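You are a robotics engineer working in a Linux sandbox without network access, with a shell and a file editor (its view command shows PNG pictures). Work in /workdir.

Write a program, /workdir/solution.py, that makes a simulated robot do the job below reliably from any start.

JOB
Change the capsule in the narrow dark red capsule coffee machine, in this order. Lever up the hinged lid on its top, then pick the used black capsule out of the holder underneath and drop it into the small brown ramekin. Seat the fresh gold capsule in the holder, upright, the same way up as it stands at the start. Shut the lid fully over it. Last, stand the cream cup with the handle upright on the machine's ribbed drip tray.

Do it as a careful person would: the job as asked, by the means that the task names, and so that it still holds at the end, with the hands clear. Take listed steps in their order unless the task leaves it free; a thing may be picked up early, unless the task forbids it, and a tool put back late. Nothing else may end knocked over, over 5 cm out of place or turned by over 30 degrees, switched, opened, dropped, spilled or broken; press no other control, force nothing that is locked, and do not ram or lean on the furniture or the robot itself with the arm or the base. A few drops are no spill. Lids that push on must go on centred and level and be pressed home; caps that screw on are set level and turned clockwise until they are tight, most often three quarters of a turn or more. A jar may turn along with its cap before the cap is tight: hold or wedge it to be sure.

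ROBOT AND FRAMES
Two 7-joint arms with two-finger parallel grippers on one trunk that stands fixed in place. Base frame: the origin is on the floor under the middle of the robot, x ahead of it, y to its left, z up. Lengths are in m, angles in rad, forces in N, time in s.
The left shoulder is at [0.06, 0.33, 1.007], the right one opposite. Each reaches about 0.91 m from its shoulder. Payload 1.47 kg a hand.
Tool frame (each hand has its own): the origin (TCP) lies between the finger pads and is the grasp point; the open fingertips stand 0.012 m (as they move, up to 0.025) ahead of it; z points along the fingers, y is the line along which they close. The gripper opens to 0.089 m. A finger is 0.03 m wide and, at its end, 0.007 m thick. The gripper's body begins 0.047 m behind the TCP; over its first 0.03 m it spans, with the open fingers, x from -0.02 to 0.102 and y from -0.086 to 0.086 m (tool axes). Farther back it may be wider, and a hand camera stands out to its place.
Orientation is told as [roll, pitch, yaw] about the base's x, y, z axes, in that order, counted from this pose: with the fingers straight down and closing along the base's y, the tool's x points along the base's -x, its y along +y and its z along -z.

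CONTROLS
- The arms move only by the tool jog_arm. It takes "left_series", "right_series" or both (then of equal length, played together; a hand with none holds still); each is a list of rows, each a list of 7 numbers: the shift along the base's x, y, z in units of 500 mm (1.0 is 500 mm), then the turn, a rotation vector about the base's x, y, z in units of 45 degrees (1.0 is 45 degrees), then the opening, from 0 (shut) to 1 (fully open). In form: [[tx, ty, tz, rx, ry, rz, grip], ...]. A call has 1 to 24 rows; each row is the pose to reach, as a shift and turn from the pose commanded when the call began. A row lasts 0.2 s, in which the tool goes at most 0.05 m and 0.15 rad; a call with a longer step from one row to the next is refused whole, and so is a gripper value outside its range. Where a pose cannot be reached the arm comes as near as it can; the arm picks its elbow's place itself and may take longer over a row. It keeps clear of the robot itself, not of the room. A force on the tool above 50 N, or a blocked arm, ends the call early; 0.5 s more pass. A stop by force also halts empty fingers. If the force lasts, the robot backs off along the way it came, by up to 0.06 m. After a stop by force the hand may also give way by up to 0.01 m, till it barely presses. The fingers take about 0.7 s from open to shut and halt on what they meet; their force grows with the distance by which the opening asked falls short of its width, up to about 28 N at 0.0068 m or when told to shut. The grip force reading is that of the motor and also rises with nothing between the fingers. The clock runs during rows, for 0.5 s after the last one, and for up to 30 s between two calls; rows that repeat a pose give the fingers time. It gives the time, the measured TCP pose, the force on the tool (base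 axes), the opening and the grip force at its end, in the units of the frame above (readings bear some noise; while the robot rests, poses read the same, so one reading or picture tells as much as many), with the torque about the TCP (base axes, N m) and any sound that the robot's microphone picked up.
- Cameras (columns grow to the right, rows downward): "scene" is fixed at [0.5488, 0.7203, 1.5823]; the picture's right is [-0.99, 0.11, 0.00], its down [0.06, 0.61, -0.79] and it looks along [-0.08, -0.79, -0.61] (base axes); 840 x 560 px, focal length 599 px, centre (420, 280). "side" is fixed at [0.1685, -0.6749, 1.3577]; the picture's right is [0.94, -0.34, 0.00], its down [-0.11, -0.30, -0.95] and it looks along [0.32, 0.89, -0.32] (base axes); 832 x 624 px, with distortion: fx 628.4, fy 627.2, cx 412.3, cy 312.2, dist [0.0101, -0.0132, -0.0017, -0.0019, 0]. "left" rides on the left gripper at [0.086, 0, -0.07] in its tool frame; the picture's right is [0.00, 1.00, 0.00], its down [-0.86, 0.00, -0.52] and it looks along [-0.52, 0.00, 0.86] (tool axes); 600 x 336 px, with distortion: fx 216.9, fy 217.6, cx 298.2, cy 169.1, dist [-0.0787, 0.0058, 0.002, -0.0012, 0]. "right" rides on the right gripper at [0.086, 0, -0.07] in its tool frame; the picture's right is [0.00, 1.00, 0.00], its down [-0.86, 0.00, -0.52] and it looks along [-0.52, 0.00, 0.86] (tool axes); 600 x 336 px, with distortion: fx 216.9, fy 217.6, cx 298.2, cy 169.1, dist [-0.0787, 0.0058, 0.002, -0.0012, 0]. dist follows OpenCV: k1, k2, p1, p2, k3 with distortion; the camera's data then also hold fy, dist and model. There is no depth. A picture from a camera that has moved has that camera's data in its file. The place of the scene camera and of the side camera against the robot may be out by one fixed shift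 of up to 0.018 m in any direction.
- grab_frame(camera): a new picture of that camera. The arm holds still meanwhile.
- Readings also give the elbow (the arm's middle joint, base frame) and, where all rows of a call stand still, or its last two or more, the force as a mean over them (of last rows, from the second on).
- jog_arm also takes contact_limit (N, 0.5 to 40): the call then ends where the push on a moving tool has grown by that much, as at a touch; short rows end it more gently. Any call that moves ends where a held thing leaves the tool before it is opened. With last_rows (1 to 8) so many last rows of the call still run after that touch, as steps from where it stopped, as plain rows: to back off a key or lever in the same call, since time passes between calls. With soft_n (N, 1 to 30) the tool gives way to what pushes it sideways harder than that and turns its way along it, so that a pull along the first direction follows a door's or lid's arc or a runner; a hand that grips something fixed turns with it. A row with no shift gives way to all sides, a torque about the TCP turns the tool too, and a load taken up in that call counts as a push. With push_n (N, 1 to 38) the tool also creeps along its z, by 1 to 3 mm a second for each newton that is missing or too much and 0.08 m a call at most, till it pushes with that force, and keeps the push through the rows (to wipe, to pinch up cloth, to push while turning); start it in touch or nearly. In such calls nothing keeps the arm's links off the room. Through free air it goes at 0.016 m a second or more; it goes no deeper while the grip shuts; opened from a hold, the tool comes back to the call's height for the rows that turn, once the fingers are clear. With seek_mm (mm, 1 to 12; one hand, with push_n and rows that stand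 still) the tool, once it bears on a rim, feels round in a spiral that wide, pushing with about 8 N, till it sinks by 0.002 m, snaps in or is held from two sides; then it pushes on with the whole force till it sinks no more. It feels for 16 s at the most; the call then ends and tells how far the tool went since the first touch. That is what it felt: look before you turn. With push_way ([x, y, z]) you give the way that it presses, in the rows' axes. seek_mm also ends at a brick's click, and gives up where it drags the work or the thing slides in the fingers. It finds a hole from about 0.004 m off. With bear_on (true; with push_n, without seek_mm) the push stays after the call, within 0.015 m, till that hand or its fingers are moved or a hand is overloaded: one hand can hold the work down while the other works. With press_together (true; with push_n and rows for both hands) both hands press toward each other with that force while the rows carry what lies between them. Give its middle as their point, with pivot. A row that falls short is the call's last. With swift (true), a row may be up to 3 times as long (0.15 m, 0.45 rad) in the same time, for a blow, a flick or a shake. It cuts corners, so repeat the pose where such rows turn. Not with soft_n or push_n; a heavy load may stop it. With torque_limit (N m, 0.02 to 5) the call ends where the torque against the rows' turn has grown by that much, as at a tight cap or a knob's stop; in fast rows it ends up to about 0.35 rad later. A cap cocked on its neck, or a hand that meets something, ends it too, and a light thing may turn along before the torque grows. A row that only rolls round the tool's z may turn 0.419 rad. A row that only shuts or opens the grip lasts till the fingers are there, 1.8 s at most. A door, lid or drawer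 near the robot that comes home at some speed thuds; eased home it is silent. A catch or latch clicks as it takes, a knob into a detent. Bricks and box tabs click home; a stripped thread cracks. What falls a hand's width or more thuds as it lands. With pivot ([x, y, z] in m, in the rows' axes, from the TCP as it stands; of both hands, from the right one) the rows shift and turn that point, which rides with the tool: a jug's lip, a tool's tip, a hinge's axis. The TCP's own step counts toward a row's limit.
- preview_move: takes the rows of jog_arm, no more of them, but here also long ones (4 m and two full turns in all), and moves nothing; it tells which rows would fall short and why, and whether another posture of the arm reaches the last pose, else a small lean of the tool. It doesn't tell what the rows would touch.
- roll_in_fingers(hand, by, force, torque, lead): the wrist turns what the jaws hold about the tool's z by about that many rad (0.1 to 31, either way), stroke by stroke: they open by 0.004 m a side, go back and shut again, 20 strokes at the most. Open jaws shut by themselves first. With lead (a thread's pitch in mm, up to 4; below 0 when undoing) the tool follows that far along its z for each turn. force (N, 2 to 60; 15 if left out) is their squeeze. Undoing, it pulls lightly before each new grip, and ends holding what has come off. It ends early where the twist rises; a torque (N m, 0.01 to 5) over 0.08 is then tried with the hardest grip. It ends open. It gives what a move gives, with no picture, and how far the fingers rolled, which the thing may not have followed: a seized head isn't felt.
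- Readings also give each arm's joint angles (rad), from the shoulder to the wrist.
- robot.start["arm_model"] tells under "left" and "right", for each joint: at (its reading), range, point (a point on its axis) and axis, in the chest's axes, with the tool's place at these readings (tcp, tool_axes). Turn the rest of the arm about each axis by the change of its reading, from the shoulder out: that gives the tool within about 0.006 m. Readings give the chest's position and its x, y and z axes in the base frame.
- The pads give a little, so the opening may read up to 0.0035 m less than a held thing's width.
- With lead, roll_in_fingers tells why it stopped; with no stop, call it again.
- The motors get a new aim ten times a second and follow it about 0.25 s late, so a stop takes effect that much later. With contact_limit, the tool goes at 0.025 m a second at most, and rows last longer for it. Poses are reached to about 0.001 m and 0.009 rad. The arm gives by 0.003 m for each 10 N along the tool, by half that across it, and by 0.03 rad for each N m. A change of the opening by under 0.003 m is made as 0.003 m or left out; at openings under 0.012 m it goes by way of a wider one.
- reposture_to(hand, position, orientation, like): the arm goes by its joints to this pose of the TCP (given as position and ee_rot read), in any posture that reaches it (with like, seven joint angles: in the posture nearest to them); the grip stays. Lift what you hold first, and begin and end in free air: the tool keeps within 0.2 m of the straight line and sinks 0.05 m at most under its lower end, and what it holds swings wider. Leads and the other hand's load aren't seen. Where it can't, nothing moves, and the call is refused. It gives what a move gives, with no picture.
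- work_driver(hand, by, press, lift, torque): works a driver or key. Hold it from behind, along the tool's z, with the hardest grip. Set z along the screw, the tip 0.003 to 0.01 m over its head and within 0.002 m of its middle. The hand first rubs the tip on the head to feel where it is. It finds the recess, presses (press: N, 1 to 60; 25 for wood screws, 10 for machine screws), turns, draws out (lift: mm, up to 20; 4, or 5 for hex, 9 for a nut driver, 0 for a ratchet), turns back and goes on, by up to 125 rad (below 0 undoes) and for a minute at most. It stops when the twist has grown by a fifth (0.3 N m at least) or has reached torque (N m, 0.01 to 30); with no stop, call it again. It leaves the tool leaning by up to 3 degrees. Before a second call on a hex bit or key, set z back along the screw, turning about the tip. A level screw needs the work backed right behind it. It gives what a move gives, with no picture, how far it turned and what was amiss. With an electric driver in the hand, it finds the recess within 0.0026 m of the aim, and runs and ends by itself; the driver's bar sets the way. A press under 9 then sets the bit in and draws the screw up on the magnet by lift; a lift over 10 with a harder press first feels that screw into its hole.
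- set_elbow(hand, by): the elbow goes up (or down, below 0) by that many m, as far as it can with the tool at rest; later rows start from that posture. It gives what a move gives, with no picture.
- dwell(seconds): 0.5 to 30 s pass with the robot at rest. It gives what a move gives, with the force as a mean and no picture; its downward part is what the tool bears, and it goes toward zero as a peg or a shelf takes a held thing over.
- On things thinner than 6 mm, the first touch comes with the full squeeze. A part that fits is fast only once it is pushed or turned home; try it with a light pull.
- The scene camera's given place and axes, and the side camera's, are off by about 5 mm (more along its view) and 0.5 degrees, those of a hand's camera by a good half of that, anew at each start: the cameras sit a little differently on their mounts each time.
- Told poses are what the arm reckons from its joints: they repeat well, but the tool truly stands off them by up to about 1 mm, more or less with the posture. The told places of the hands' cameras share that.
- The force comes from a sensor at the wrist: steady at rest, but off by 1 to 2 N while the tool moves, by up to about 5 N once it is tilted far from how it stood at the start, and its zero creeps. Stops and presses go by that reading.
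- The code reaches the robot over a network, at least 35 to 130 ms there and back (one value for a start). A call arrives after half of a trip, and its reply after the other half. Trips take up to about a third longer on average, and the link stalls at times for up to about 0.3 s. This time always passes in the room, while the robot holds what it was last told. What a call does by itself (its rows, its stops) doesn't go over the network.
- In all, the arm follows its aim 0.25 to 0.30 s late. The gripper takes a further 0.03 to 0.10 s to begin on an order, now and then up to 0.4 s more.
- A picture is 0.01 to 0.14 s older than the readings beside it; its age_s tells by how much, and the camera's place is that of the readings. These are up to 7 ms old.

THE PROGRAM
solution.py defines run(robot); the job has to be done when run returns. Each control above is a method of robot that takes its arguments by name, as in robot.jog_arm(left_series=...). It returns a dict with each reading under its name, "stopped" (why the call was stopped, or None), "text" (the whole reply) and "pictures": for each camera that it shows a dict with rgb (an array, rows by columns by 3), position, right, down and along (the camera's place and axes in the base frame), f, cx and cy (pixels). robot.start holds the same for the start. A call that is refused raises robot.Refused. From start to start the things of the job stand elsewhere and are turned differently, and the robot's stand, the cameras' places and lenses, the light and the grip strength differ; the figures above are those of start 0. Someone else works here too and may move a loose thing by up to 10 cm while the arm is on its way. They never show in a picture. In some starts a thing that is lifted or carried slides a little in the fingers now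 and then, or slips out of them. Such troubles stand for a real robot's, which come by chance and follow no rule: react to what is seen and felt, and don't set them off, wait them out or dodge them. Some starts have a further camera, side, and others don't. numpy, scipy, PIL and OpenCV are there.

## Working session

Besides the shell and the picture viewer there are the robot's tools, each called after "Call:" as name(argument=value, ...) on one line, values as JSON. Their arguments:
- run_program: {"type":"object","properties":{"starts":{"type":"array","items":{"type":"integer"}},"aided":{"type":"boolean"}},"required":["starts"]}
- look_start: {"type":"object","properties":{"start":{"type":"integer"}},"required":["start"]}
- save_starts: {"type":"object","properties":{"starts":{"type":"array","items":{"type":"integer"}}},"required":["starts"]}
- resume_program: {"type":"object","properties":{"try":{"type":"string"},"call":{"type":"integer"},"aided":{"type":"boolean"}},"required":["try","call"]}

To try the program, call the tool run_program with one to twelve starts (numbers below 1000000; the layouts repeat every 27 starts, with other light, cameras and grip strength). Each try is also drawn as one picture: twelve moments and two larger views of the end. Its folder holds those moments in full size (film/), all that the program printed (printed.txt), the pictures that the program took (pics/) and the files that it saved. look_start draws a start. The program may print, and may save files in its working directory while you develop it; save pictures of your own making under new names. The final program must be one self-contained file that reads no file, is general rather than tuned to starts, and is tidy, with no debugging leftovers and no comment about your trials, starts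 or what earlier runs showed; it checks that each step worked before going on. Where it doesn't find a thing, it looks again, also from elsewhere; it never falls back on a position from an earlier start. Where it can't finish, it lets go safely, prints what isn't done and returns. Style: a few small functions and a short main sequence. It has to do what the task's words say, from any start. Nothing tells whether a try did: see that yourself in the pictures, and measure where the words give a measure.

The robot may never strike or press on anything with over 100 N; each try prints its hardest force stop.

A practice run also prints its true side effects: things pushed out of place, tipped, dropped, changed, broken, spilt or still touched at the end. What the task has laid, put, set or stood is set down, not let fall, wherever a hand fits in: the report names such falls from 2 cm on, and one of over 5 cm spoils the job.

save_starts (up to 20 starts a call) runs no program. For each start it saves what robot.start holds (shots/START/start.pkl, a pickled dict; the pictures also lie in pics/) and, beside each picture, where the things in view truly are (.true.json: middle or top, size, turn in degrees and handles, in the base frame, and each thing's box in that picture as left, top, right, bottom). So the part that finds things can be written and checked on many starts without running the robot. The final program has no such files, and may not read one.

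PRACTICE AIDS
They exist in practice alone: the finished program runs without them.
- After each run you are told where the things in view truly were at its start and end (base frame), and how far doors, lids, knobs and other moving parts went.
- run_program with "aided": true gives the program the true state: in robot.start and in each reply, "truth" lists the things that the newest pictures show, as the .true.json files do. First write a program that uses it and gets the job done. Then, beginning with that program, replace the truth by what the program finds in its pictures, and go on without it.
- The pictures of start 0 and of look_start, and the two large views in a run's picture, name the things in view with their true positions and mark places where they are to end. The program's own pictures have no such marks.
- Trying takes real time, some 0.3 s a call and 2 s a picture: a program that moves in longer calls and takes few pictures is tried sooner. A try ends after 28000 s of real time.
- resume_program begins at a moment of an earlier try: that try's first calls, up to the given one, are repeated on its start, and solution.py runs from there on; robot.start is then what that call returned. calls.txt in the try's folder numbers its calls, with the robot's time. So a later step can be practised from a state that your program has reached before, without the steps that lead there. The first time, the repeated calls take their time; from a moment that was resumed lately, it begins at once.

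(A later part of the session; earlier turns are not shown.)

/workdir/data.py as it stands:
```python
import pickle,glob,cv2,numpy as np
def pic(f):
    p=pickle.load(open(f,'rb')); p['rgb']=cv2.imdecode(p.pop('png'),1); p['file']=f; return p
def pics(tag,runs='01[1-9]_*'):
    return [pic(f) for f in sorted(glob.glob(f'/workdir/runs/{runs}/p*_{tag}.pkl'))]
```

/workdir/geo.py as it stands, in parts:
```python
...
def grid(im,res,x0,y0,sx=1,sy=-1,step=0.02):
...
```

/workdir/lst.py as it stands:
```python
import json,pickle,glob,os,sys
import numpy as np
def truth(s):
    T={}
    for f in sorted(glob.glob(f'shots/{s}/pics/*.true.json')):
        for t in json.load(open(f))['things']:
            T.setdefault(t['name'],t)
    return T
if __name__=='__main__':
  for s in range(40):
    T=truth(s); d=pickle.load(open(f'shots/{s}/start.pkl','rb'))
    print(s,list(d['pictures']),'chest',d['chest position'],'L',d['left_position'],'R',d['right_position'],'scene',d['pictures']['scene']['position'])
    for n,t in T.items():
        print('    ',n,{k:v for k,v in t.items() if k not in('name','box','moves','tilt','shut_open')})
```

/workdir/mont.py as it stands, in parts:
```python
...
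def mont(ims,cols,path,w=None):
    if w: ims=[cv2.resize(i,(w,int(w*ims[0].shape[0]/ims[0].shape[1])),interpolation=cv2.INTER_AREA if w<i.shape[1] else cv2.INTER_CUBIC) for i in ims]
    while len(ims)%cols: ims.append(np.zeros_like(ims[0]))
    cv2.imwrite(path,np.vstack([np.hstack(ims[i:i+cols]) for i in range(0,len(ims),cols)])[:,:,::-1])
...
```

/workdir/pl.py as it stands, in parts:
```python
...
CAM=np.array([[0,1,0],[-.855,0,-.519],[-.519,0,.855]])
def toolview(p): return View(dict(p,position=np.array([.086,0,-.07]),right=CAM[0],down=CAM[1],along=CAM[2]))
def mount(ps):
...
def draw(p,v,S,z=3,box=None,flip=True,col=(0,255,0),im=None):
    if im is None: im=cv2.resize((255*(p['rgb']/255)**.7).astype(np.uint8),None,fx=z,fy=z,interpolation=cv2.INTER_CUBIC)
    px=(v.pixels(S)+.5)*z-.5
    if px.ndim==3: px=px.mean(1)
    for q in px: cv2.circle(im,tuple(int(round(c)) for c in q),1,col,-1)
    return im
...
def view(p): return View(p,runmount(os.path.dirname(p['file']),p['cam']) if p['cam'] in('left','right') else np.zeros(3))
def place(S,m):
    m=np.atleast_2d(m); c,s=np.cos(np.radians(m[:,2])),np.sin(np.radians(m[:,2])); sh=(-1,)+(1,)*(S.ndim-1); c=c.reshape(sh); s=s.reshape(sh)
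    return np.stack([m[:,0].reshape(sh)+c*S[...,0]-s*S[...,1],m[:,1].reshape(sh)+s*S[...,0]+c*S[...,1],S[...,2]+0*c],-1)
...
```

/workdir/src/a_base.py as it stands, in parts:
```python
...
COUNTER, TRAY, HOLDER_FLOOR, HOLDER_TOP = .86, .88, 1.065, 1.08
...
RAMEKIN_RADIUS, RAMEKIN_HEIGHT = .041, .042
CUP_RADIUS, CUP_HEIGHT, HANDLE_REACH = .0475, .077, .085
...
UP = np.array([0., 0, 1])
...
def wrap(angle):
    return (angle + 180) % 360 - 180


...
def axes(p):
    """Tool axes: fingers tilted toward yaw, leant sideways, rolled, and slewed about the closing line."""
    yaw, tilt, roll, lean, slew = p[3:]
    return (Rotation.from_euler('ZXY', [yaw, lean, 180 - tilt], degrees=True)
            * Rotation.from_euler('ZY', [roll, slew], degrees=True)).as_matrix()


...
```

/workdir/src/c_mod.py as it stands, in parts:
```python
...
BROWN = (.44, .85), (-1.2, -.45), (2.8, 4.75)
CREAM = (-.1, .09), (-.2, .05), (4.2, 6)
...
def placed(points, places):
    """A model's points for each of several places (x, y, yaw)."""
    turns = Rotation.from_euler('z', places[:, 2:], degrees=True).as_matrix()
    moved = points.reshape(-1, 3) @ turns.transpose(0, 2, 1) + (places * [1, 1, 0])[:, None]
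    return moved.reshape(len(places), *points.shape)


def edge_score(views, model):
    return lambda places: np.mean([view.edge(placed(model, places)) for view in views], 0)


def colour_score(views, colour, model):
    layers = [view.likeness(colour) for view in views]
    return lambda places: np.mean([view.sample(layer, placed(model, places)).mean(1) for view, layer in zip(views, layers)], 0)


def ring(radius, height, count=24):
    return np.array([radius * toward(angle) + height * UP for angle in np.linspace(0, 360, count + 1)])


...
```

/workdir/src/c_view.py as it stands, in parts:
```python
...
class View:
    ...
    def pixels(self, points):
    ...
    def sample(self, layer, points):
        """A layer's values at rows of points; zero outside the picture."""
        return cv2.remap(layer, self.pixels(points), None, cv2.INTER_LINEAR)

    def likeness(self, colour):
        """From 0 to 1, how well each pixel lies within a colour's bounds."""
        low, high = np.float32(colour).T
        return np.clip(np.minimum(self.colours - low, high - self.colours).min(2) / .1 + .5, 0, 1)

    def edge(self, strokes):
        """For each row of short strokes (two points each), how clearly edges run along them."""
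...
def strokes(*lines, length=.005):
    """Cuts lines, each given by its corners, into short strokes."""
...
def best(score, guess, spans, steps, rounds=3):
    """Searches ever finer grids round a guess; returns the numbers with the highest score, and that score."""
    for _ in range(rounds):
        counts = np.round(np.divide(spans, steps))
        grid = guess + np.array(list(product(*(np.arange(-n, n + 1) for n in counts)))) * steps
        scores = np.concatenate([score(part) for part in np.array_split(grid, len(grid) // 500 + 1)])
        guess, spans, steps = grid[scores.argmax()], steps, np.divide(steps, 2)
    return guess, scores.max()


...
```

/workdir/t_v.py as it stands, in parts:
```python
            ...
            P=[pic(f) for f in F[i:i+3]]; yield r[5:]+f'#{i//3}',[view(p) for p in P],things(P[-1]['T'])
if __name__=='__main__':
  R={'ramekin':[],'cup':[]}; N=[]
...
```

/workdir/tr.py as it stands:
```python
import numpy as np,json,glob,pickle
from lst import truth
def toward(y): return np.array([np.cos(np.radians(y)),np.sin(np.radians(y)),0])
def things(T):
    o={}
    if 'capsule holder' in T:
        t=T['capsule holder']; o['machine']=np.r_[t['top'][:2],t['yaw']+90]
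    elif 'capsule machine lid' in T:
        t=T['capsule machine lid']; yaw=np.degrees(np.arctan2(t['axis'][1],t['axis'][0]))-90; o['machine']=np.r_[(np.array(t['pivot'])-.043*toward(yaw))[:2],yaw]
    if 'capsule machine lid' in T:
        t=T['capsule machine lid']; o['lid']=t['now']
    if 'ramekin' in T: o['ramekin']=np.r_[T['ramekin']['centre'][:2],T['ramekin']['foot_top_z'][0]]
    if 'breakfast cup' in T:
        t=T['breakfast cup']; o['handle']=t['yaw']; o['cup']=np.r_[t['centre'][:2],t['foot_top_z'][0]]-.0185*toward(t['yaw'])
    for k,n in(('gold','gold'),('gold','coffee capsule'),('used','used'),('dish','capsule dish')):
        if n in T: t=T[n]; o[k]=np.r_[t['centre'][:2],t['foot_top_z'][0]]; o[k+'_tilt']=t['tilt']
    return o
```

View /workdir/v/a.png

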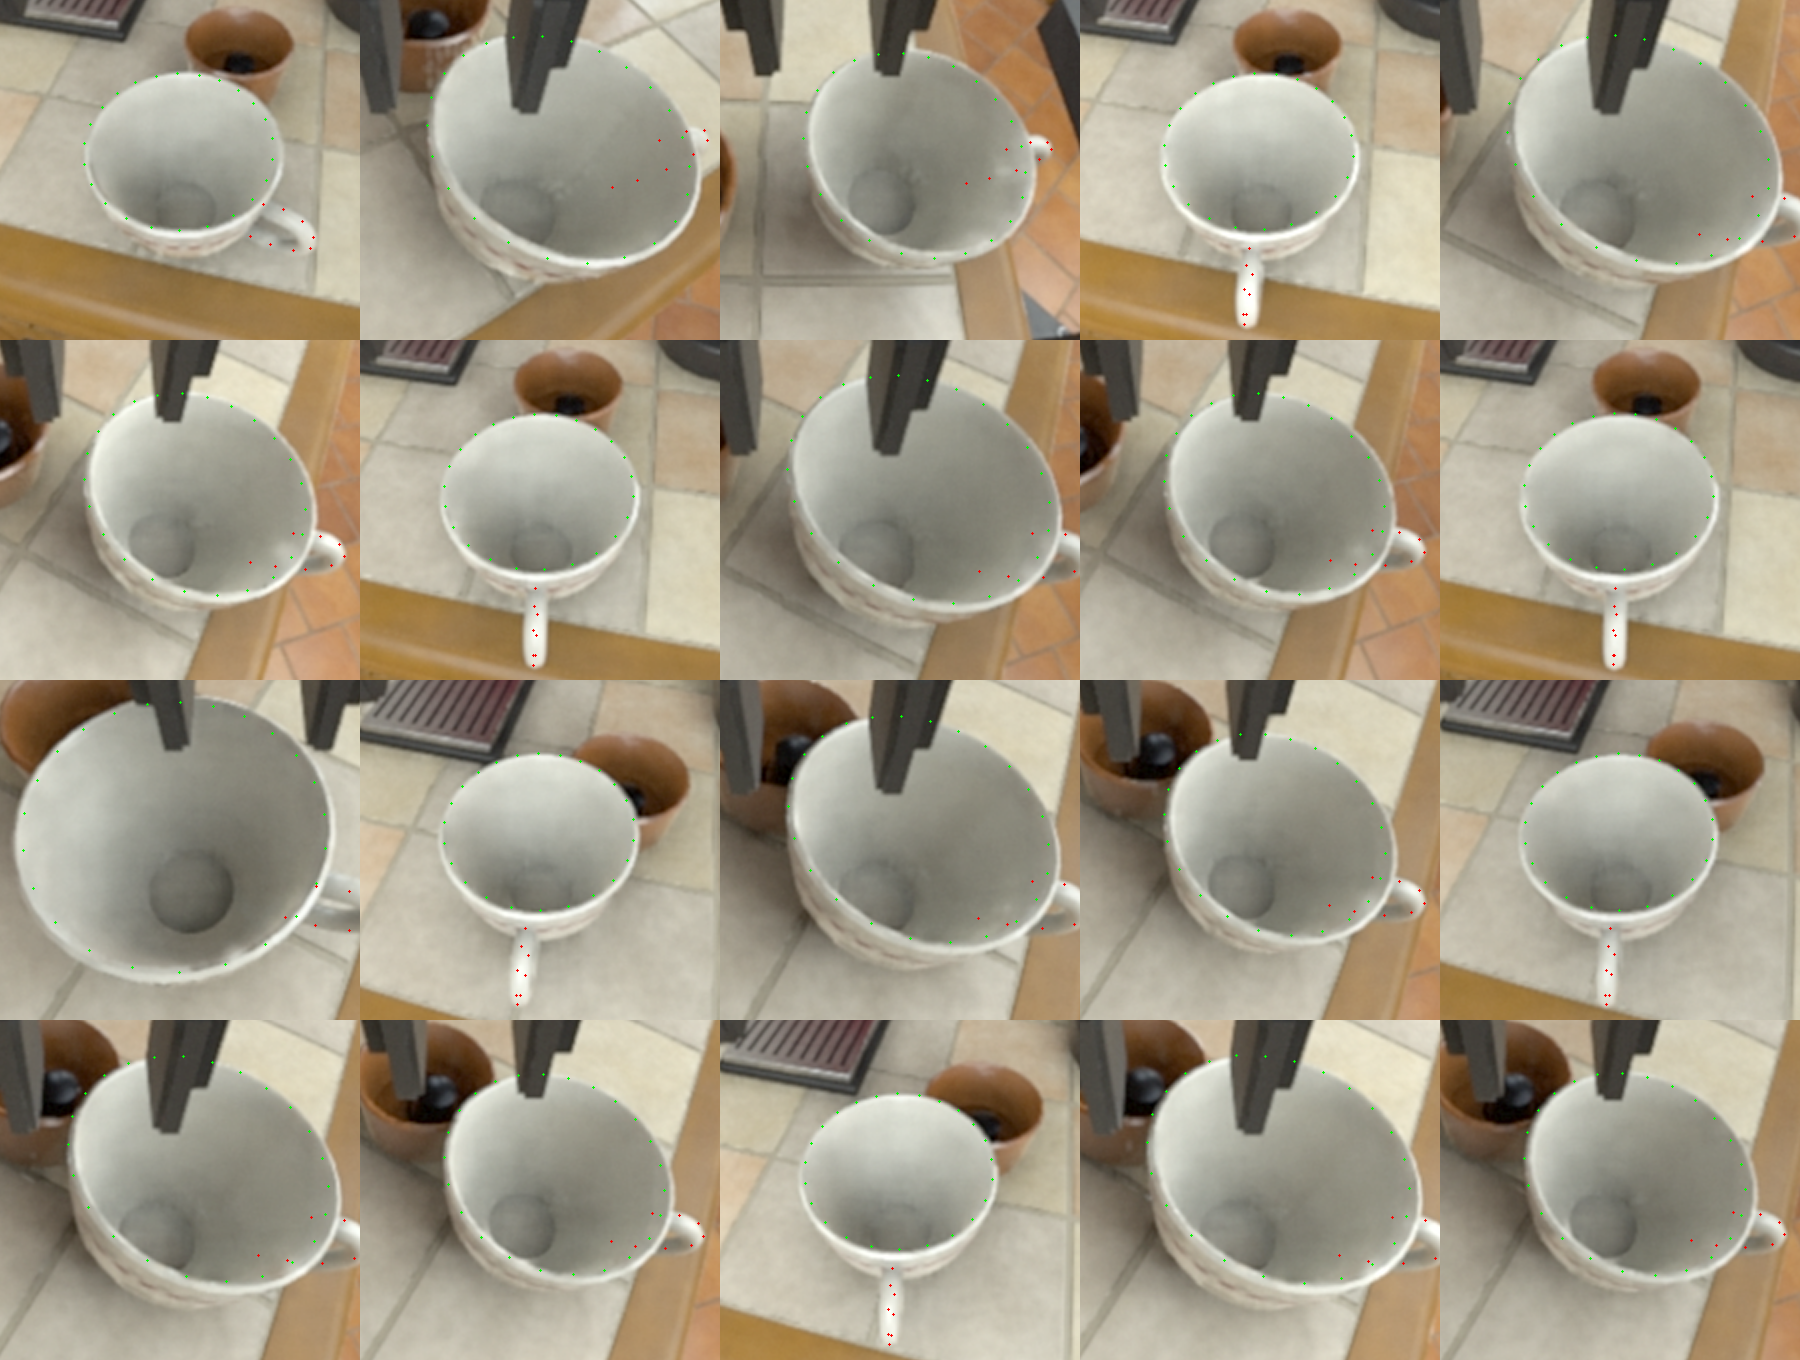

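```bash
cd /workdir && cat > t_c.py <<'E'
from pl import *
def turned(*prof): return np.concatenate([ring(r,z,24)[:-1] for r,z in prof])
def outline(view,body,guess):
    hull=cv2.convexHull(view.pixels(placed(body,guess[None])[0]),returnPoints=False).ravel()
    return strokes(body[np.r_[hull,hull[0]]])
CUP=turned((.022,0),(.036,.018),(.0445,.04),(.049,.076))+COUNTER*UP
RAM=turned((.031,0),(.041,.04))+COUNTER*UP
def vessel(v,radius,height,colour,body=None,guess=None,w=.1,rr=(0,)):
    rim=edge_score([v],strokes(*[ring(radius+d,COUNTER+height,32) for d in rr],length=.02)); off=edge_score([v],strokes(ring(radius+.011,COUNTER+height,32),length=.02))
    within=colour_score([v],colour,np.r_[ring(.8*radius,COUNTER+height,10),ring(.45*radius,COUNTER+.6*height,5)])
    out=edge_score([v],outline(v,body,guess)) if body is not None else None
    return lambda p:(rim(p)+out(p))/2+w*within(p) if out else rim(p)-.5*off(p)+w*within(p)
if __name__=='__main__':
  rng=np.random.default_rng(0)
  C=pics('cup_*','01[123]*')
  for nm,P,key,args,body in(('cuptop',[p for p in C if p['position'][2]>1.03],'cup',(CUP_RADIUS,CUP_HEIGHT,CREAM),CUP),('cuplow',[p for p in C if p['position'][2]<=1.03],'cup',(CUP_RADIUS,CUP_HEIGHT,CREAM),CUP),('ram',pics('ramekin_*'),'ramekin',(RAMEKIN_RADIUS,RAMEKIN_HEIGHT,BROWN),RAM),('drop',pics('dropped_*'),'ramekin',(RAMEKIN_RADIUS,RAMEKIN_HEIGHT,BROWN),RAM)):
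   for b,rr in((None,(0,)),(None,(-.002,.0015)),(body,(0,))):
    R=[]
    for p in P:
        v=view(p); t=things(p['T'])[key]*[1,1,0]; g=t+rng.uniform(-1,1,3)*[.01,.01,0]
        f=vessel(v,*args,b,g,rr=rr); a,s=best(f,g,[.12,.12,0],[.003,.003,1],4)
        G=t+np.array([(x,y,0) for x in np.arange(-.12,.12,.003) for y in np.arange(-.12,.12,.003) if np.hypot(x,y)>.025])
        R.append([np.linalg.norm(a-t)*1000,s,max(f(q).max() for q in np.array_split(G,10))])
    R=np.array(R); print(nm,len(R),b is not None,rr,'err',np.percentile(R[:,0],[50,90,100]),'true',np.percentile(R[:,1],[0,10,50]),'false',np.percentile(R[:,2],[50,90,100]))
E
python3 t_c.py
```

```text
cuptop 43 False (0,) err [1000.01 1750.   1750.  ] true [0.31 0.33 0.39] false [0.16 0.21 0.29]
cuptop 43 False (-0.002, 0.0015) err [1000.01 1750.   1750.01] true [0.28 0.3  0.34] false [0.15 0.18 0.25]
cuptop 43 True (0,) err [1250. 1750. 1750.] true [0.28 0.31 0.38] false [0.15 0.18 0.26]
cuplow 9 False (0,) err [ 625.02 1350.01 1750.  ] true [0.25 0.26 0.37] false [0.21 0.23 0.28]
cuplow 9 False (-0.002, 0.0015) err [1000.75 1625.01 1625.02] true [0.22 0.22 0.32] false [0.2  0.23 0.27]
cuplow 9 True (0,) err [ 750.01 1200.01 1500.02] true [0.24 0.26 0.33] false [0.2  0.23 0.24]
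ram 13 False (0,) err [ 750.03 1650.01 1750.01] true [0.32 0.34 0.39] false [0.15 0.18 0.21]
ram 13 False (-0.002, 0.0015) err [1375. 1750. 1750.] true [0.28 0.29 0.3 ] false [0.13 0.15 0.16]
ram 13 True (0,) err [1250.01 1750.01 1750.01] true [0.28 0.29 0.31] false [0.12 0.14 0.15]
drop 13 False (0,) err [1000.01 1625.01 1750.01] true [0.35 0.39 0.42] false [0.13 0.14 0.15]
drop 13 False (-0.002, 0.0015) err [1000.01 1750.   1750.  ] true [0.28 0.31 0.34] false [0.12 0.13 0.13]
drop 13 True (0,) err [1625.01 1750.01 1750.01] true [0.29 0.35 0.37] false [0.12 0.13 0.14]
```

```bash
cd /workdir && sed -i 's/guess, spans, steps = grid\[scores.argmax()\], steps, np.divide(steps, 2)/guess, spans, steps = grid[scores.argmax()], np.minimum(spans, steps), np.divide(steps, 2)/' src/c_view.py && python3 t_c.py; python3 - <<'E'
from pl import *
ims=[]
for p in [p for p in pics('cup_*','01[123]*') if p['position'][2]<=1.03]+pics('cupheld_*','013*')[:3]:
    v=view(p); o=things(p['T']); ims.append(draw(p,v,ring(CUP_RADIUS,CUP_HEIGHT)+o['cup'],1)[::-1,::-1])
mont(ims,3,'v/a.png')
E
```

```text
cuptop 43 False (0,) err [ 2.41  3.35 15.99] true [0.31 0.32 0.39] false [0.16 0.21 0.29]
cuptop 43 False (-0.002, 0.0015) err [ 2.96  4.78 15.57] true [0.28 0.29 0.33] false [0.15 0.18 0.25]
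cuptop 43 True (0,) err [ 2.31  3.39 14.82] true [0.28 0.3  0.37] false [0.15 0.18 0.26]
cuplow 9 False (0,) err [4.19 7.4  8.01] true [0.25 0.26 0.36] false [0.21 0.23 0.28]
cuplow 9 False (-0.002, 0.0015) err [ 7.   15.4  39.82] true [0.22 0.22 0.32] false [0.2  0.23 0.27]
cuplow 9 True (0,) err [5.93 7.37 7.87] true [0.24 0.26 0.33] false [0.2  0.23 0.24]
ram 13 False (0,) err [5.26 6.25 7.09] true [0.32 0.34 0.38] false [0.15 0.18 0.21]
ram 13 False (-0.002, 0.0015) err [3.06 4.08 4.31] true [0.28 0.28 0.3 ] false [0.13 0.15 0.16]
ram 13 True (0,) err [5.23 6.2  6.97] true [0.27 0.28 0.3 ] false [0.12 0.14 0.15]
drop 13 False (0,) err [4.76 5.86 6.17] true [0.33 0.38 0.41] false [0.13 0.14 0.15]
drop 13 False (-0.002, 0.0015) err [3.18 3.81 4.03] true [0.28 0.31 0.34] false [0.12 0.13 0.13]
drop 13 True (0,) err [4.89 5.83 6.09] true [0.29 0.34 0.36] false [0.12 0.13 0.14]
```

View /workdir/v/a.png

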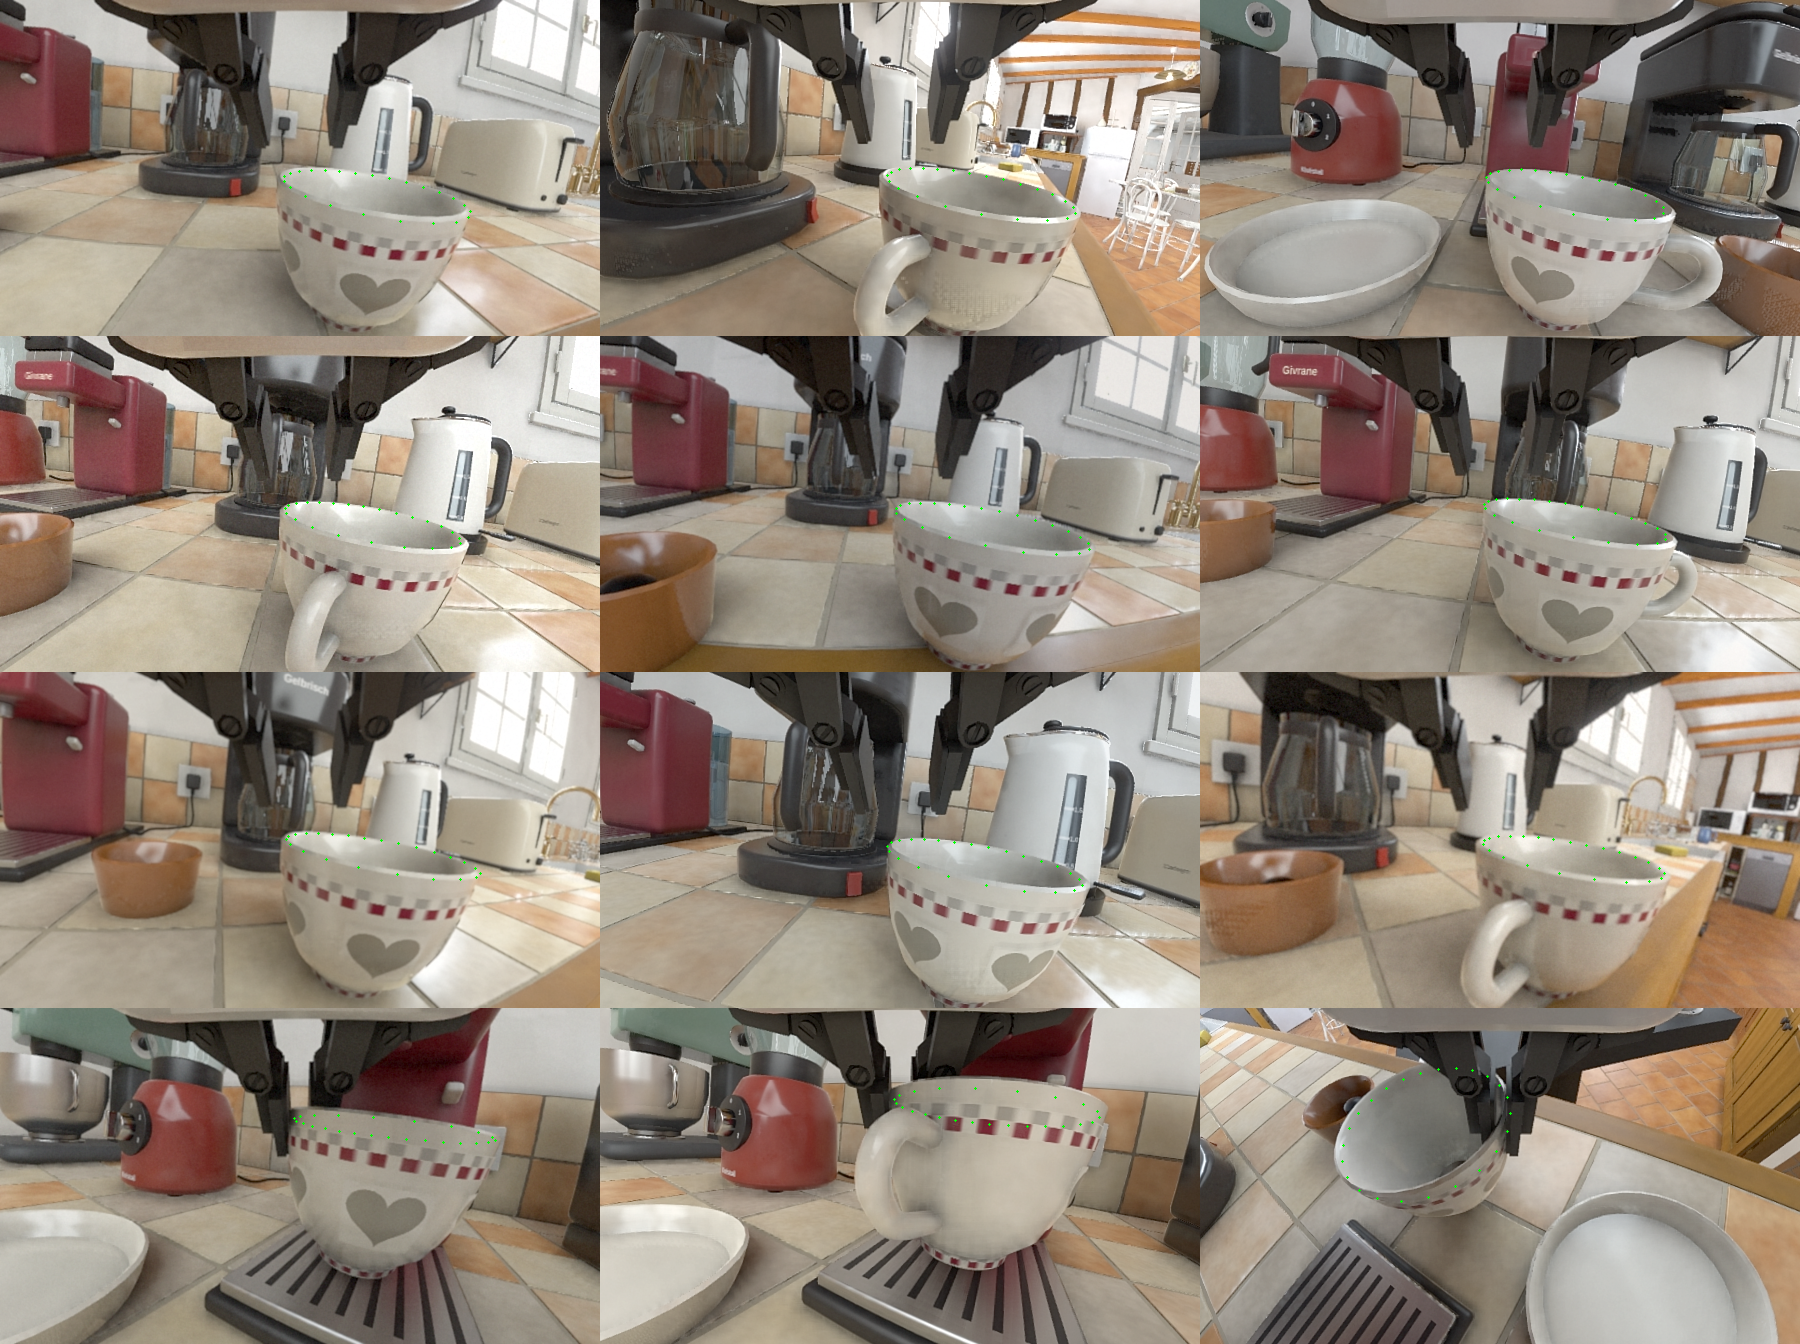

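```bash
cd /workdir && python3 - <<'E'
from t_c import *
C=pics('cup_*','01[123]*'); rng=np.random.default_rng(0)
for nm,P,key,r0,z0 in(('cuptop',[p for p in C if p['position'][2]>1.03],'cup',.0475,.077),('cuplow',[p for p in C if p['position'][2]<=1.03],'cup',.0475,.077),('ram',pics('ramekin_*')+pics('dropped_*'),'ramekin',.041,.042)):
    V=[(view(p),things(p['T'])[key]*[1,1,0]) for p in P]; print(nm)
    for dz in(-.004,-.002,-.001,0,.001):
        row=[]
        for dr in(-.004,-.003,-.002,-.001,0,.001,.002):
            S=strokes(ring(r0+dr,COUNTER+z0+dz,32),length=.02); E=[]
            for v,t in V:
                a,s=best(edge_score([v],S),t,[.012,.012,0],[.002,.002,1],3); E.append([np.linalg.norm(a-t)*1000,s])
            E=np.array(E); row.append('%4.1f/%4.1f/%.2f'%(np.median(E[:,0]),np.percentile(E[:,0],93),np.median(E[:,1])))
        print(dz,*row)
E
```

```text
cuptop
-0.004  5.4/10.3/0.18  4.9/ 9.6/0.19  4.0/ 9.2/0.20  3.9/ 8.9/0.21  4.0/ 7.8/0.24  4.0/ 6.2/0.29  4.0/ 6.6/0.32
-0.002  6.0/ 9.3/0.18  4.6/ 8.6/0.19  4.0/ 8.2/0.20  3.0/ 6.7/0.23  3.0/ 6.5/0.26  3.2/ 5.4/0.32  3.0/ 5.2/0.31
-0.001  5.9/ 8.8/0.18  4.7/ 8.5/0.19  4.0/ 7.5/0.21  2.8/ 6.4/0.23  2.5/ 6.0/0.28  2.7/ 4.3/0.32  2.8/ 4.9/0.29
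0  6.0/ 8.8/0.19  5.2/ 8.0/0.20  4.1/ 7.0/0.21  2.9/ 6.0/0.25  2.5/ 4.8/0.30  2.5/ 3.8/0.32  2.5/ 4.6/0.29
0.001  6.0/ 8.8/0.19  5.3/ 7.8/0.20  4.0/ 6.5/0.22  2.5/ 5.1/0.26  2.5/ 3.6/0.31  2.5/ 3.7/0.31  3.2/ 5.0/0.28
cuplow
-0.004 16.6/18.3/0.11 16.4/19.8/0.11 17.5/18.3/0.11 17.4/19.3/0.11 13.2/20.3/0.11 16.9/20.1/0.12 18.3/19.8/0.12
-0.002 15.1/18.4/0.14 15.1/18.3/0.16 14.3/19.6/0.17 15.0/18.3/0.20 14.9/16.3/0.19 14.8/16.6/0.21 14.3/15.8/0.23
-0.001 14.7/16.4/0.18 14.6/15.2/0.20 12.6/15.5/0.22 12.6/15.5/0.23  8.5/14.3/0.23  9.7/11.4/0.26 10.5/12.3/0.30
0 11.0/14.2/0.22  9.1/12.7/0.23  5.3/ 9.3/0.23  4.0/ 7.3/0.26  4.7/ 7.0/0.30  5.6/ 7.6/0.32  5.5/ 8.7/0.33
0.001  5.0/11.4/0.23  4.9/ 6.6/0.27  4.6/ 5.8/0.31  3.9/ 4.7/0.32  2.5/ 3.7/0.33  2.5/ 4.6/0.32  4.0/ 6.4/0.29
ram
-0.004  5.5/ 9.0/0.24  6.1/ 8.7/0.26  6.7/ 8.2/0.32  7.4/ 9.0/0.35  7.7/10.0/0.36  9.0/11.0/0.37 10.0/11.9/0.31
-0.002  4.0/ 6.1/0.26  4.7/ 5.6/0.30  4.9/ 6.0/0.34  5.6/ 7.0/0.35  6.5/ 7.9/0.37  7.5/ 8.8/0.33  8.8/ 9.7/0.27
-0.001  3.2/ 5.0/0.27  4.0/ 4.6/0.32  4.3/ 5.2/0.35  4.8/ 6.1/0.37  5.9/ 6.8/0.37  6.5/ 8.2/0.30  8.0/ 9.2/0.25
0  2.8/ 3.8/0.29  2.9/ 3.6/0.34  3.5/ 4.3/0.35  4.3/ 5.1/0.37  5.0/ 6.2/0.35  6.0/ 7.3/0.28  7.5/ 8.8/0.23
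0.001  2.2/ 3.1/0.31  2.4/ 2.9/0.35  2.5/ 3.6/0.36  3.2/ 4.7/0.37  4.0/ 5.7/0.32  5.6/ 6.8/0.25  6.5/ 8.1/0.22
```

```bash
cd /workdir && cat > t_h.py <<'E'
from t_c import *
C=[p for p in pics('cup_*','01[1-9]*') if p['position'][2]>1.03]
RIM=strokes(ring(.048,COUNTER+.078,32),length=.02)
line=np.array([(.056,0,.064),(.066,0,.066),(.076,0,.059),(.079,0,.046),(.072,0,.034)])+COUNTER*UP
mid=strokes(line,length=.004)
def feats(v,a):
    pl=np.array([[a[0],a[1],h] for h in range(0,360,3)],float)
    P=placed(mid.mean(1),pl)
    # visibility
    hull=cv2.convexHull(v.pixels(placed(CUP,a[None])[0])); m=np.ones(v.colours.shape[:2],np.float32); cv2.fillConvexPoly(m,hull.round().astype(np.int32),0)
    vis=v.sample(m,P)
    # tube normal in the picture
    t=placed(mid[:,1],pl)-placed(mid[:,0],pl); n=np.cross(t,P-v.place); n/=np.linalg.norm(n,axis=2,keepdims=True)
    out={}
    for k,L in(('G',v.colours[...,2].copy()),('B',v.colours[...,1].copy()),('cream',v.likeness(CREAM)),('W',v.colours[...,2]+2*v.colours[...,1]-2*v.colours[...,0])):
        c=v.sample(L,P); l,r=v.sample(L,P+.011*n),v.sample(L,P-.011*n)
        out[k]=(np.clip(np.minimum(c-l,c-r),-.3,.3)*vis).sum(1)/(vis.sum(1)+2)
        out[k+'m']=(np.clip(c-(l+r)/2,-.3,.3)*vis).sum(1)/(vis.sum(1)+2)
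    S=placed(mid,pl); e=0
    for s in(1,-1):
        Q=(S+s*.006*n[:,:,None]); e=e+v.edge(Q.reshape(-1,1,2,3)).reshape(vis.shape)
    out['E']=(e*vis).sum(1)/(vis.sum(1)+2)/2
    out['c']=(v.sample(v.likeness(CREAM),P)*vis).sum(1)/(vis.sum(1)+2)
    return out
D=[];off=[]
for p in C:
    v=view(p); o=things(p['T']); t=o['cup']*[1,1,0]; a,s=best(edge_score([v],RIM),t,[.012,.012,0],[.002,.002,1],3)
    off.append([(a-t)@toward(o['handle']),(a-t)@toward(o['handle']+90)]); D.append((feats(v,a),o['handle'],p['file']))
print(np.median(off,0)*1000)
H=np.arange(0,360,3)
for w in[{k:1} for k in D[0][0]]+[dict(E=1,W=1),dict(E=1,c=.1),dict(E=1,c=.2,W=.5),dict(E=1,Wm=1),dict(E=1,Wm=.5,c=.1)]:
    R=[]
    for f,h,_ in D:
        S=sum(f[k]*x for k,x in w.items()); d=np.abs(wrap(H-h)); R.append([d[S.argmax()],S[d<=12].max()-S[d>15].max()])
    R=np.array(R); print(w,'err',np.percentile(R[:,0],[50,90,100]),'bad',(R[:,0]>12).sum(),'margin',np.percentile(R[:,1],[0,10,50]))
E
python3 t_h.py
```

```text
[2.05 0.07]
{'G': 1} err [  4.  117.6 150. ] bad 19 margin [-0.11 -0.08  0.01]
{'Gm': 1} err [ 88.  141.2 175. ] bad 29 margin [-0.17 -0.13 -0.06]
{'B': 1} err [ 93. 167. 178.] bad 29 margin [-0.07 -0.05 -0.01]
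{'Bm': 1} err [103.  169.8 179. ] bad 27 margin [-0.19 -0.1  -0.01]
{'cream': 1} err [ 99. 161. 179.] bad 32 margin [-0.25 -0.15 -0.05]
{'creamm': 1} err [ 89.  166.2 179. ] bad 35 margin [-0.25 -0.19 -0.08]
{'W': 1} err [ 18.  140.4 170. ] bad 23 margin [-0.17 -0.15 -0.01]
{'Wm': 1} err [ 82.  153.6 169. ] bad 27 margin [-0.21 -0.12 -0.02]
{'E': 1} err [ 80.  129.8 175. ] bad 28 margin [-0.18 -0.09 -0.03]
{'c': 1} err [ 82. 133. 179.] bad 32 margin [-0.56 -0.41 -0.09]
{'E': 1, 'W': 1} err [  6.  146.6 167. ] bad 21 margin [-0.24 -0.16  0.02]
{'E': 1, 'c': 0.1} err [ 83.  127.8 175. ] bad 28 margin [-0.17 -0.1  -0.03]
{'E': 1, 'c': 0.2, 'W': 0.5} err [ 22.  127.2 167. ] bad 23 margin [-0.25 -0.16 -0.04]
{'E': 1, 'Wm': 1} err [ 86.  132.8 164. ] bad 27 margin [-0.28 -0.15 -0.03]
{'E': 1, 'Wm': 0.5, 'c': 0.1} err [ 85.  132.8 164. ] bad 24 margin [-0.17 -0.13 -0.04]
```

```bash
cd /workdir && sed -i 's/-.0185\*toward/-.0165*toward/' tr.py && python3 - <<'E'
from t_c import *
C=[p for p in pics('cup_*','01[1-9]*') if p['position'][2]>1.1]; print(len(C))
ims=[]
for p in C[:24]:
    v=view(p); o=things(p['T']); r=.0007
    X,Y=np.meshgrid(np.arange(-.1,.1,r),np.arange(-.1,.1,r)); G=o['cup']+np.dstack([-Y,-X,0*X+.064])
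    im=cv2.remap(p['rgb'],v.pixels(G),None,cv2.INTER_CUBIC); h=toward(o['handle'])*.097
    cv2.circle(im,(int((.1-h[1])/r),int((.1-h[0])/r)),3,(255,0,0),-1); ims.append(im)
mont(ims,6,'v/a.png')
E
```

```text
24
```

View /workdir/v/a.png

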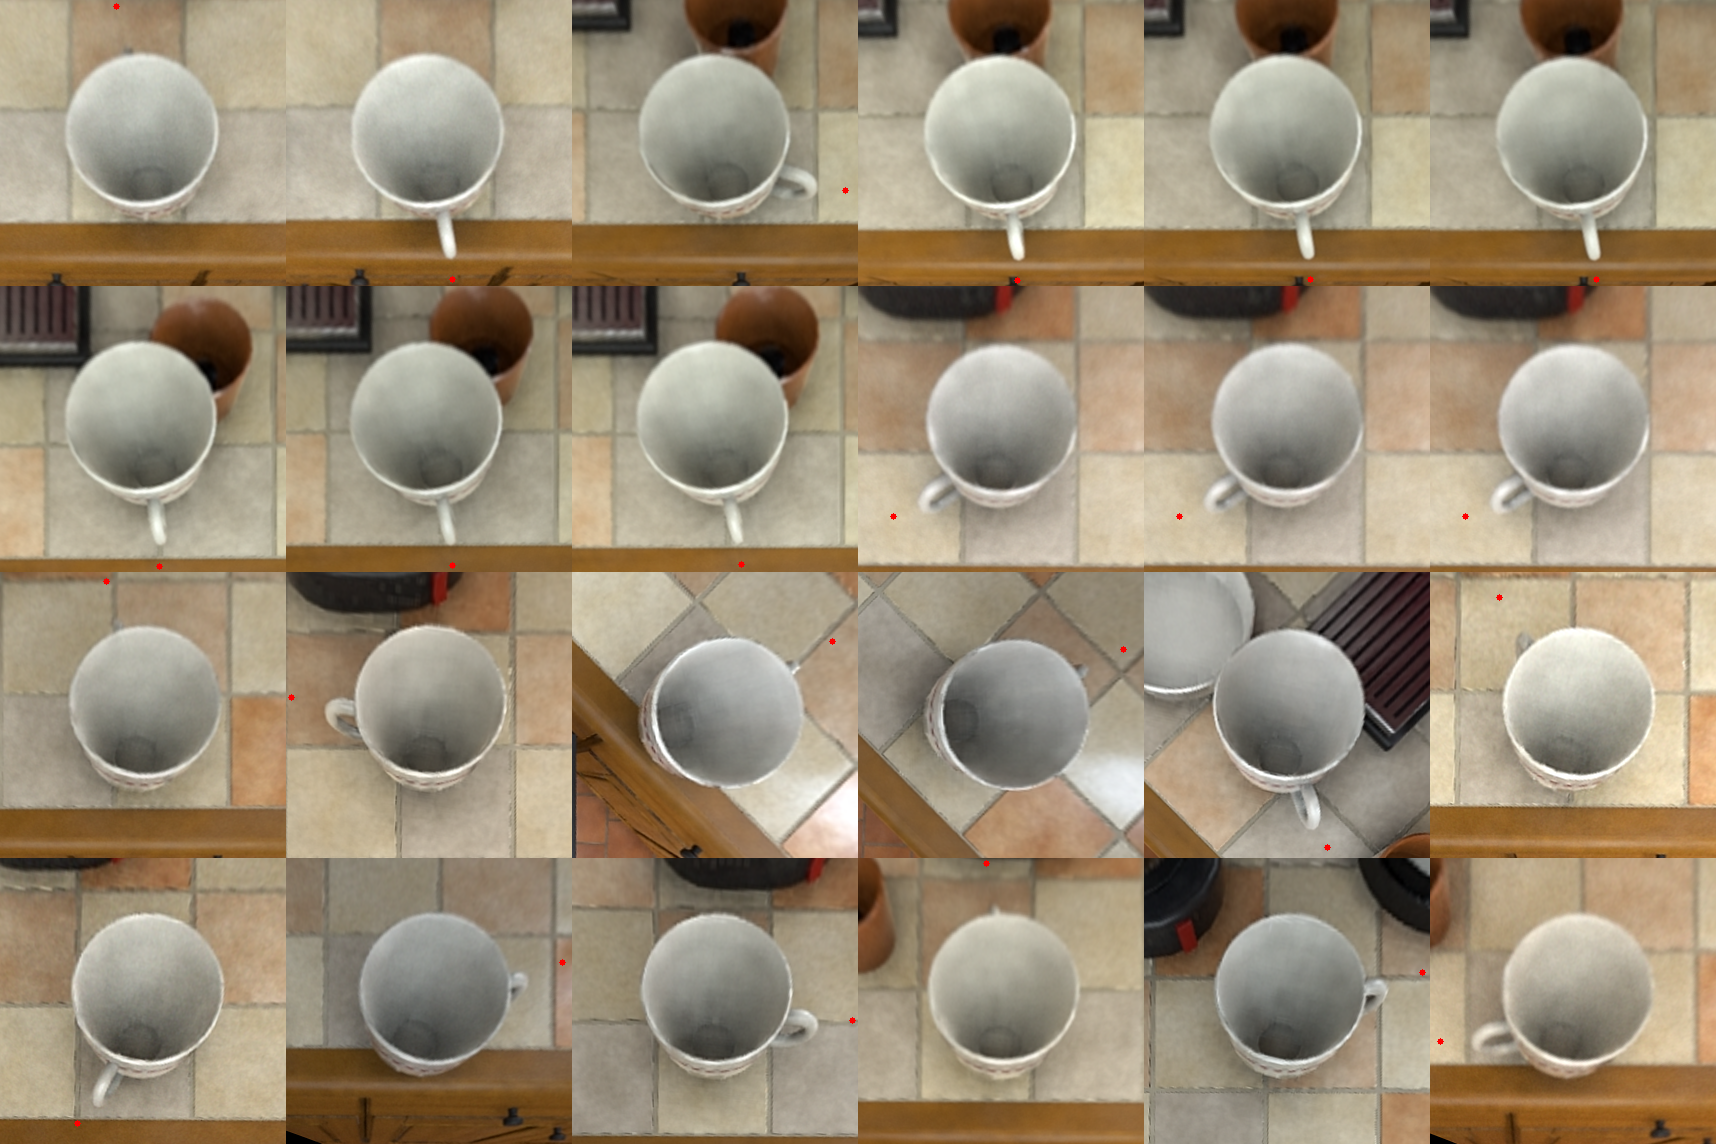

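```bash
cd /workdir && python3 - <<'E'
from t_c import *; from geo import grid
ims=[]; r=.0003
for p in [p for p in pics('cup_*','01[123]*') if p['position'][2]<=1.03]:
    v=view(p); o=things(p['T']); e=toward(o['handle']); d=o['cup']-v.place; d/=np.linalg.norm(d)
    if abs(d@e)>.6: continue
    X,Y=np.meshgrid(np.arange(-.06,.1,r),np.arange(.09,-.01,-r)); G=o['cup']+X[...,None]*e+Y[...,None]*UP
    ims.append(grid(cv2.remap(p['rgb'],v.pixels(G),None,cv2.INTER_CUBIC),r,-.06,.09,1,-1,.01))
ims=ims[:2]
P=[p for p in pics('gold_*','01[23]*') if p['cam']!='scene']; r=.0001
for low in(0,1):
  A=[]
  for p in P:
    v=view(p); o=things(p['T'])
    if (v.place[2]<.96)!=low: continue
    e=v.axes[0]*-1; X,Y=np.meshgrid(np.arange(-.0267,.0267,r)[:534],np.arange(.04,-.02,-r*1.8)[:334]); G=o['gold']+X[...,None]*e+Y[...,None]*UP
    A.append(cv2.remap(p['rgb'],v.pixels(G),None,cv2.INTER_CUBIC))
  print(len(A)); ims.append(np.mean(A,0).astype(np.uint8))
mont([cv2.resize(i,(534,334)) for i in ims],2,'v/a.png')
CAP=turned((.015,.002),(.0115,.022),(.006,.0255),(.001,.027))
rng=np.random.default_rng(0)
for nm,prof in dict(a=((.015,.002),(.0115,.022),(.006,.0255),(.001,.027)),b=((.0155,.002),(.012,.0225),(.006,.026),(.001,.027)),c=((.0185,.001),(.012,.0225),(.006,.026),(.001,.027))).items():
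  for w in(0,.3,1,3):
    R=[]
    for p in P:
        v=view(p); t=things(p['T'])['gold']; body=turned(*prof)+t[2]*UP; t=t*[1,1,0]; g=t+rng.uniform(-1,1,3)*[.008,.008,0]
        S=outline(v,body,g); dots=S.mean(1); mid=dots.mean(0); away=dots-mid; away/=np.linalg.norm(away,axis=1,keepdims=True)
        e=edge_score([v],S); a_=colour_score([v],GOLD,dots-.002*away); b_=colour_score([v],GOLD,dots+.002*away)
        a,s=best(lambda q:e(q)+w*(a_(q)-b_(q)),g,[.02,.02,0],[.001,.001,1],3); f=-v.axes[0]; f=np.array([f[1],-f[0],0])*-1
        R.append([(a-t)@f*1000,(a-t)@v.axes[0]*1000,s,v.place[2]<.96])
    R=np.array(R); print(nm,w,*['mean %s sd %s max %s'%(R[R[:,3]==k,:3].mean(0),R[R[:,3]==k,:3].std(0),np.abs(R[R[:,3]==k,:2]).max(0)) for k in(0,1)])
E
```

```text
13
13
a 0 mean [ 3.45 -0.09  0.4 ] sd [0.87 0.55 0.02] max [5.44 0.99] mean [ 5.81 -0.16  0.37] sd [1.43 0.6  0.01] max [8.8  1.35]
a 0.3 mean [ 3.28 -0.11  0.6 ] sd [0.7  0.57 0.04] max [4.77 1.02] mean [ 5.61 -0.09  0.57] sd [1.39 0.63 0.02] max [8.75 1.23]
a 1 mean [ 3.23 -0.1   1.05] sd [0.67 0.65 0.07] max [4.65 1.02] mean [ 5.37 -0.15  1.05] sd [1.54 0.63 0.05] max [8.74 1.37]
a 3 mean [ 3.19 -0.14  2.35] sd [0.69 0.68 0.16] max [4.7  1.09] mean [ 4.63 -0.02  2.42] sd [1.08 0.71 0.13] max [6.29 1.34]
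b 0 mean [ 2.6  -0.15  0.37] sd [1.04 0.68 0.03] max [4.46 1.06] mean [ 4.32 -0.19  0.35] sd [1.13 0.61 0.02] max [7.02 1.32]
b 0.3 mean [ 2.27 -0.15  0.51] sd [0.85 0.62 0.03] max [3.92 1.06] mean [ 3.87 -0.17  0.52] sd [0.9  0.65 0.03] max [5.9  1.16]
b 1 mean [1.68 0.03 0.88] sd [0.84 0.96 0.05] max [3.11 2.31] mean [ 3.61 -0.13  0.91] sd [0.98 0.67 0.07] max [5.49 1.44]
b 3 mean [1.33 0.89 1.99] sd [1.03 0.82 0.12] max [3.27 2.13] mean [ 3.3  -0.09  2.08] sd [1.16 0.72 0.14] max [5.   1.41]
c 0 mean [ 2.06 -0.12  0.37] sd [0.86 0.65 0.01] max [4.3  1.22] mean [ 4.03 -0.12  0.3 ] sd [1.15 0.72 0.01] max [6.24 1.33]
c 0.3 mean [ 1.88 -0.15  0.51] sd [0.65 0.63 0.03] max [3.2  1.14] mean [ 3.57 -0.09  0.45] sd [0.99 0.68 0.03] max [5.73 1.16]
c 1 mean [ 1.78 -0.18  0.82] sd [0.8  0.66 0.08] max [3.15 1.26] mean [ 3.33 -0.12  0.79] sd [1.05 0.66 0.05] max [5.37 1.1 ]
c 3 mean [ 1.66 -0.24  1.74] sd [0.75 0.57 0.21] max [3.08 1.13] mean [ 2.97 -0.16  1.81] sd [1.43 0.69 0.13] max [5.3  1.18]
```

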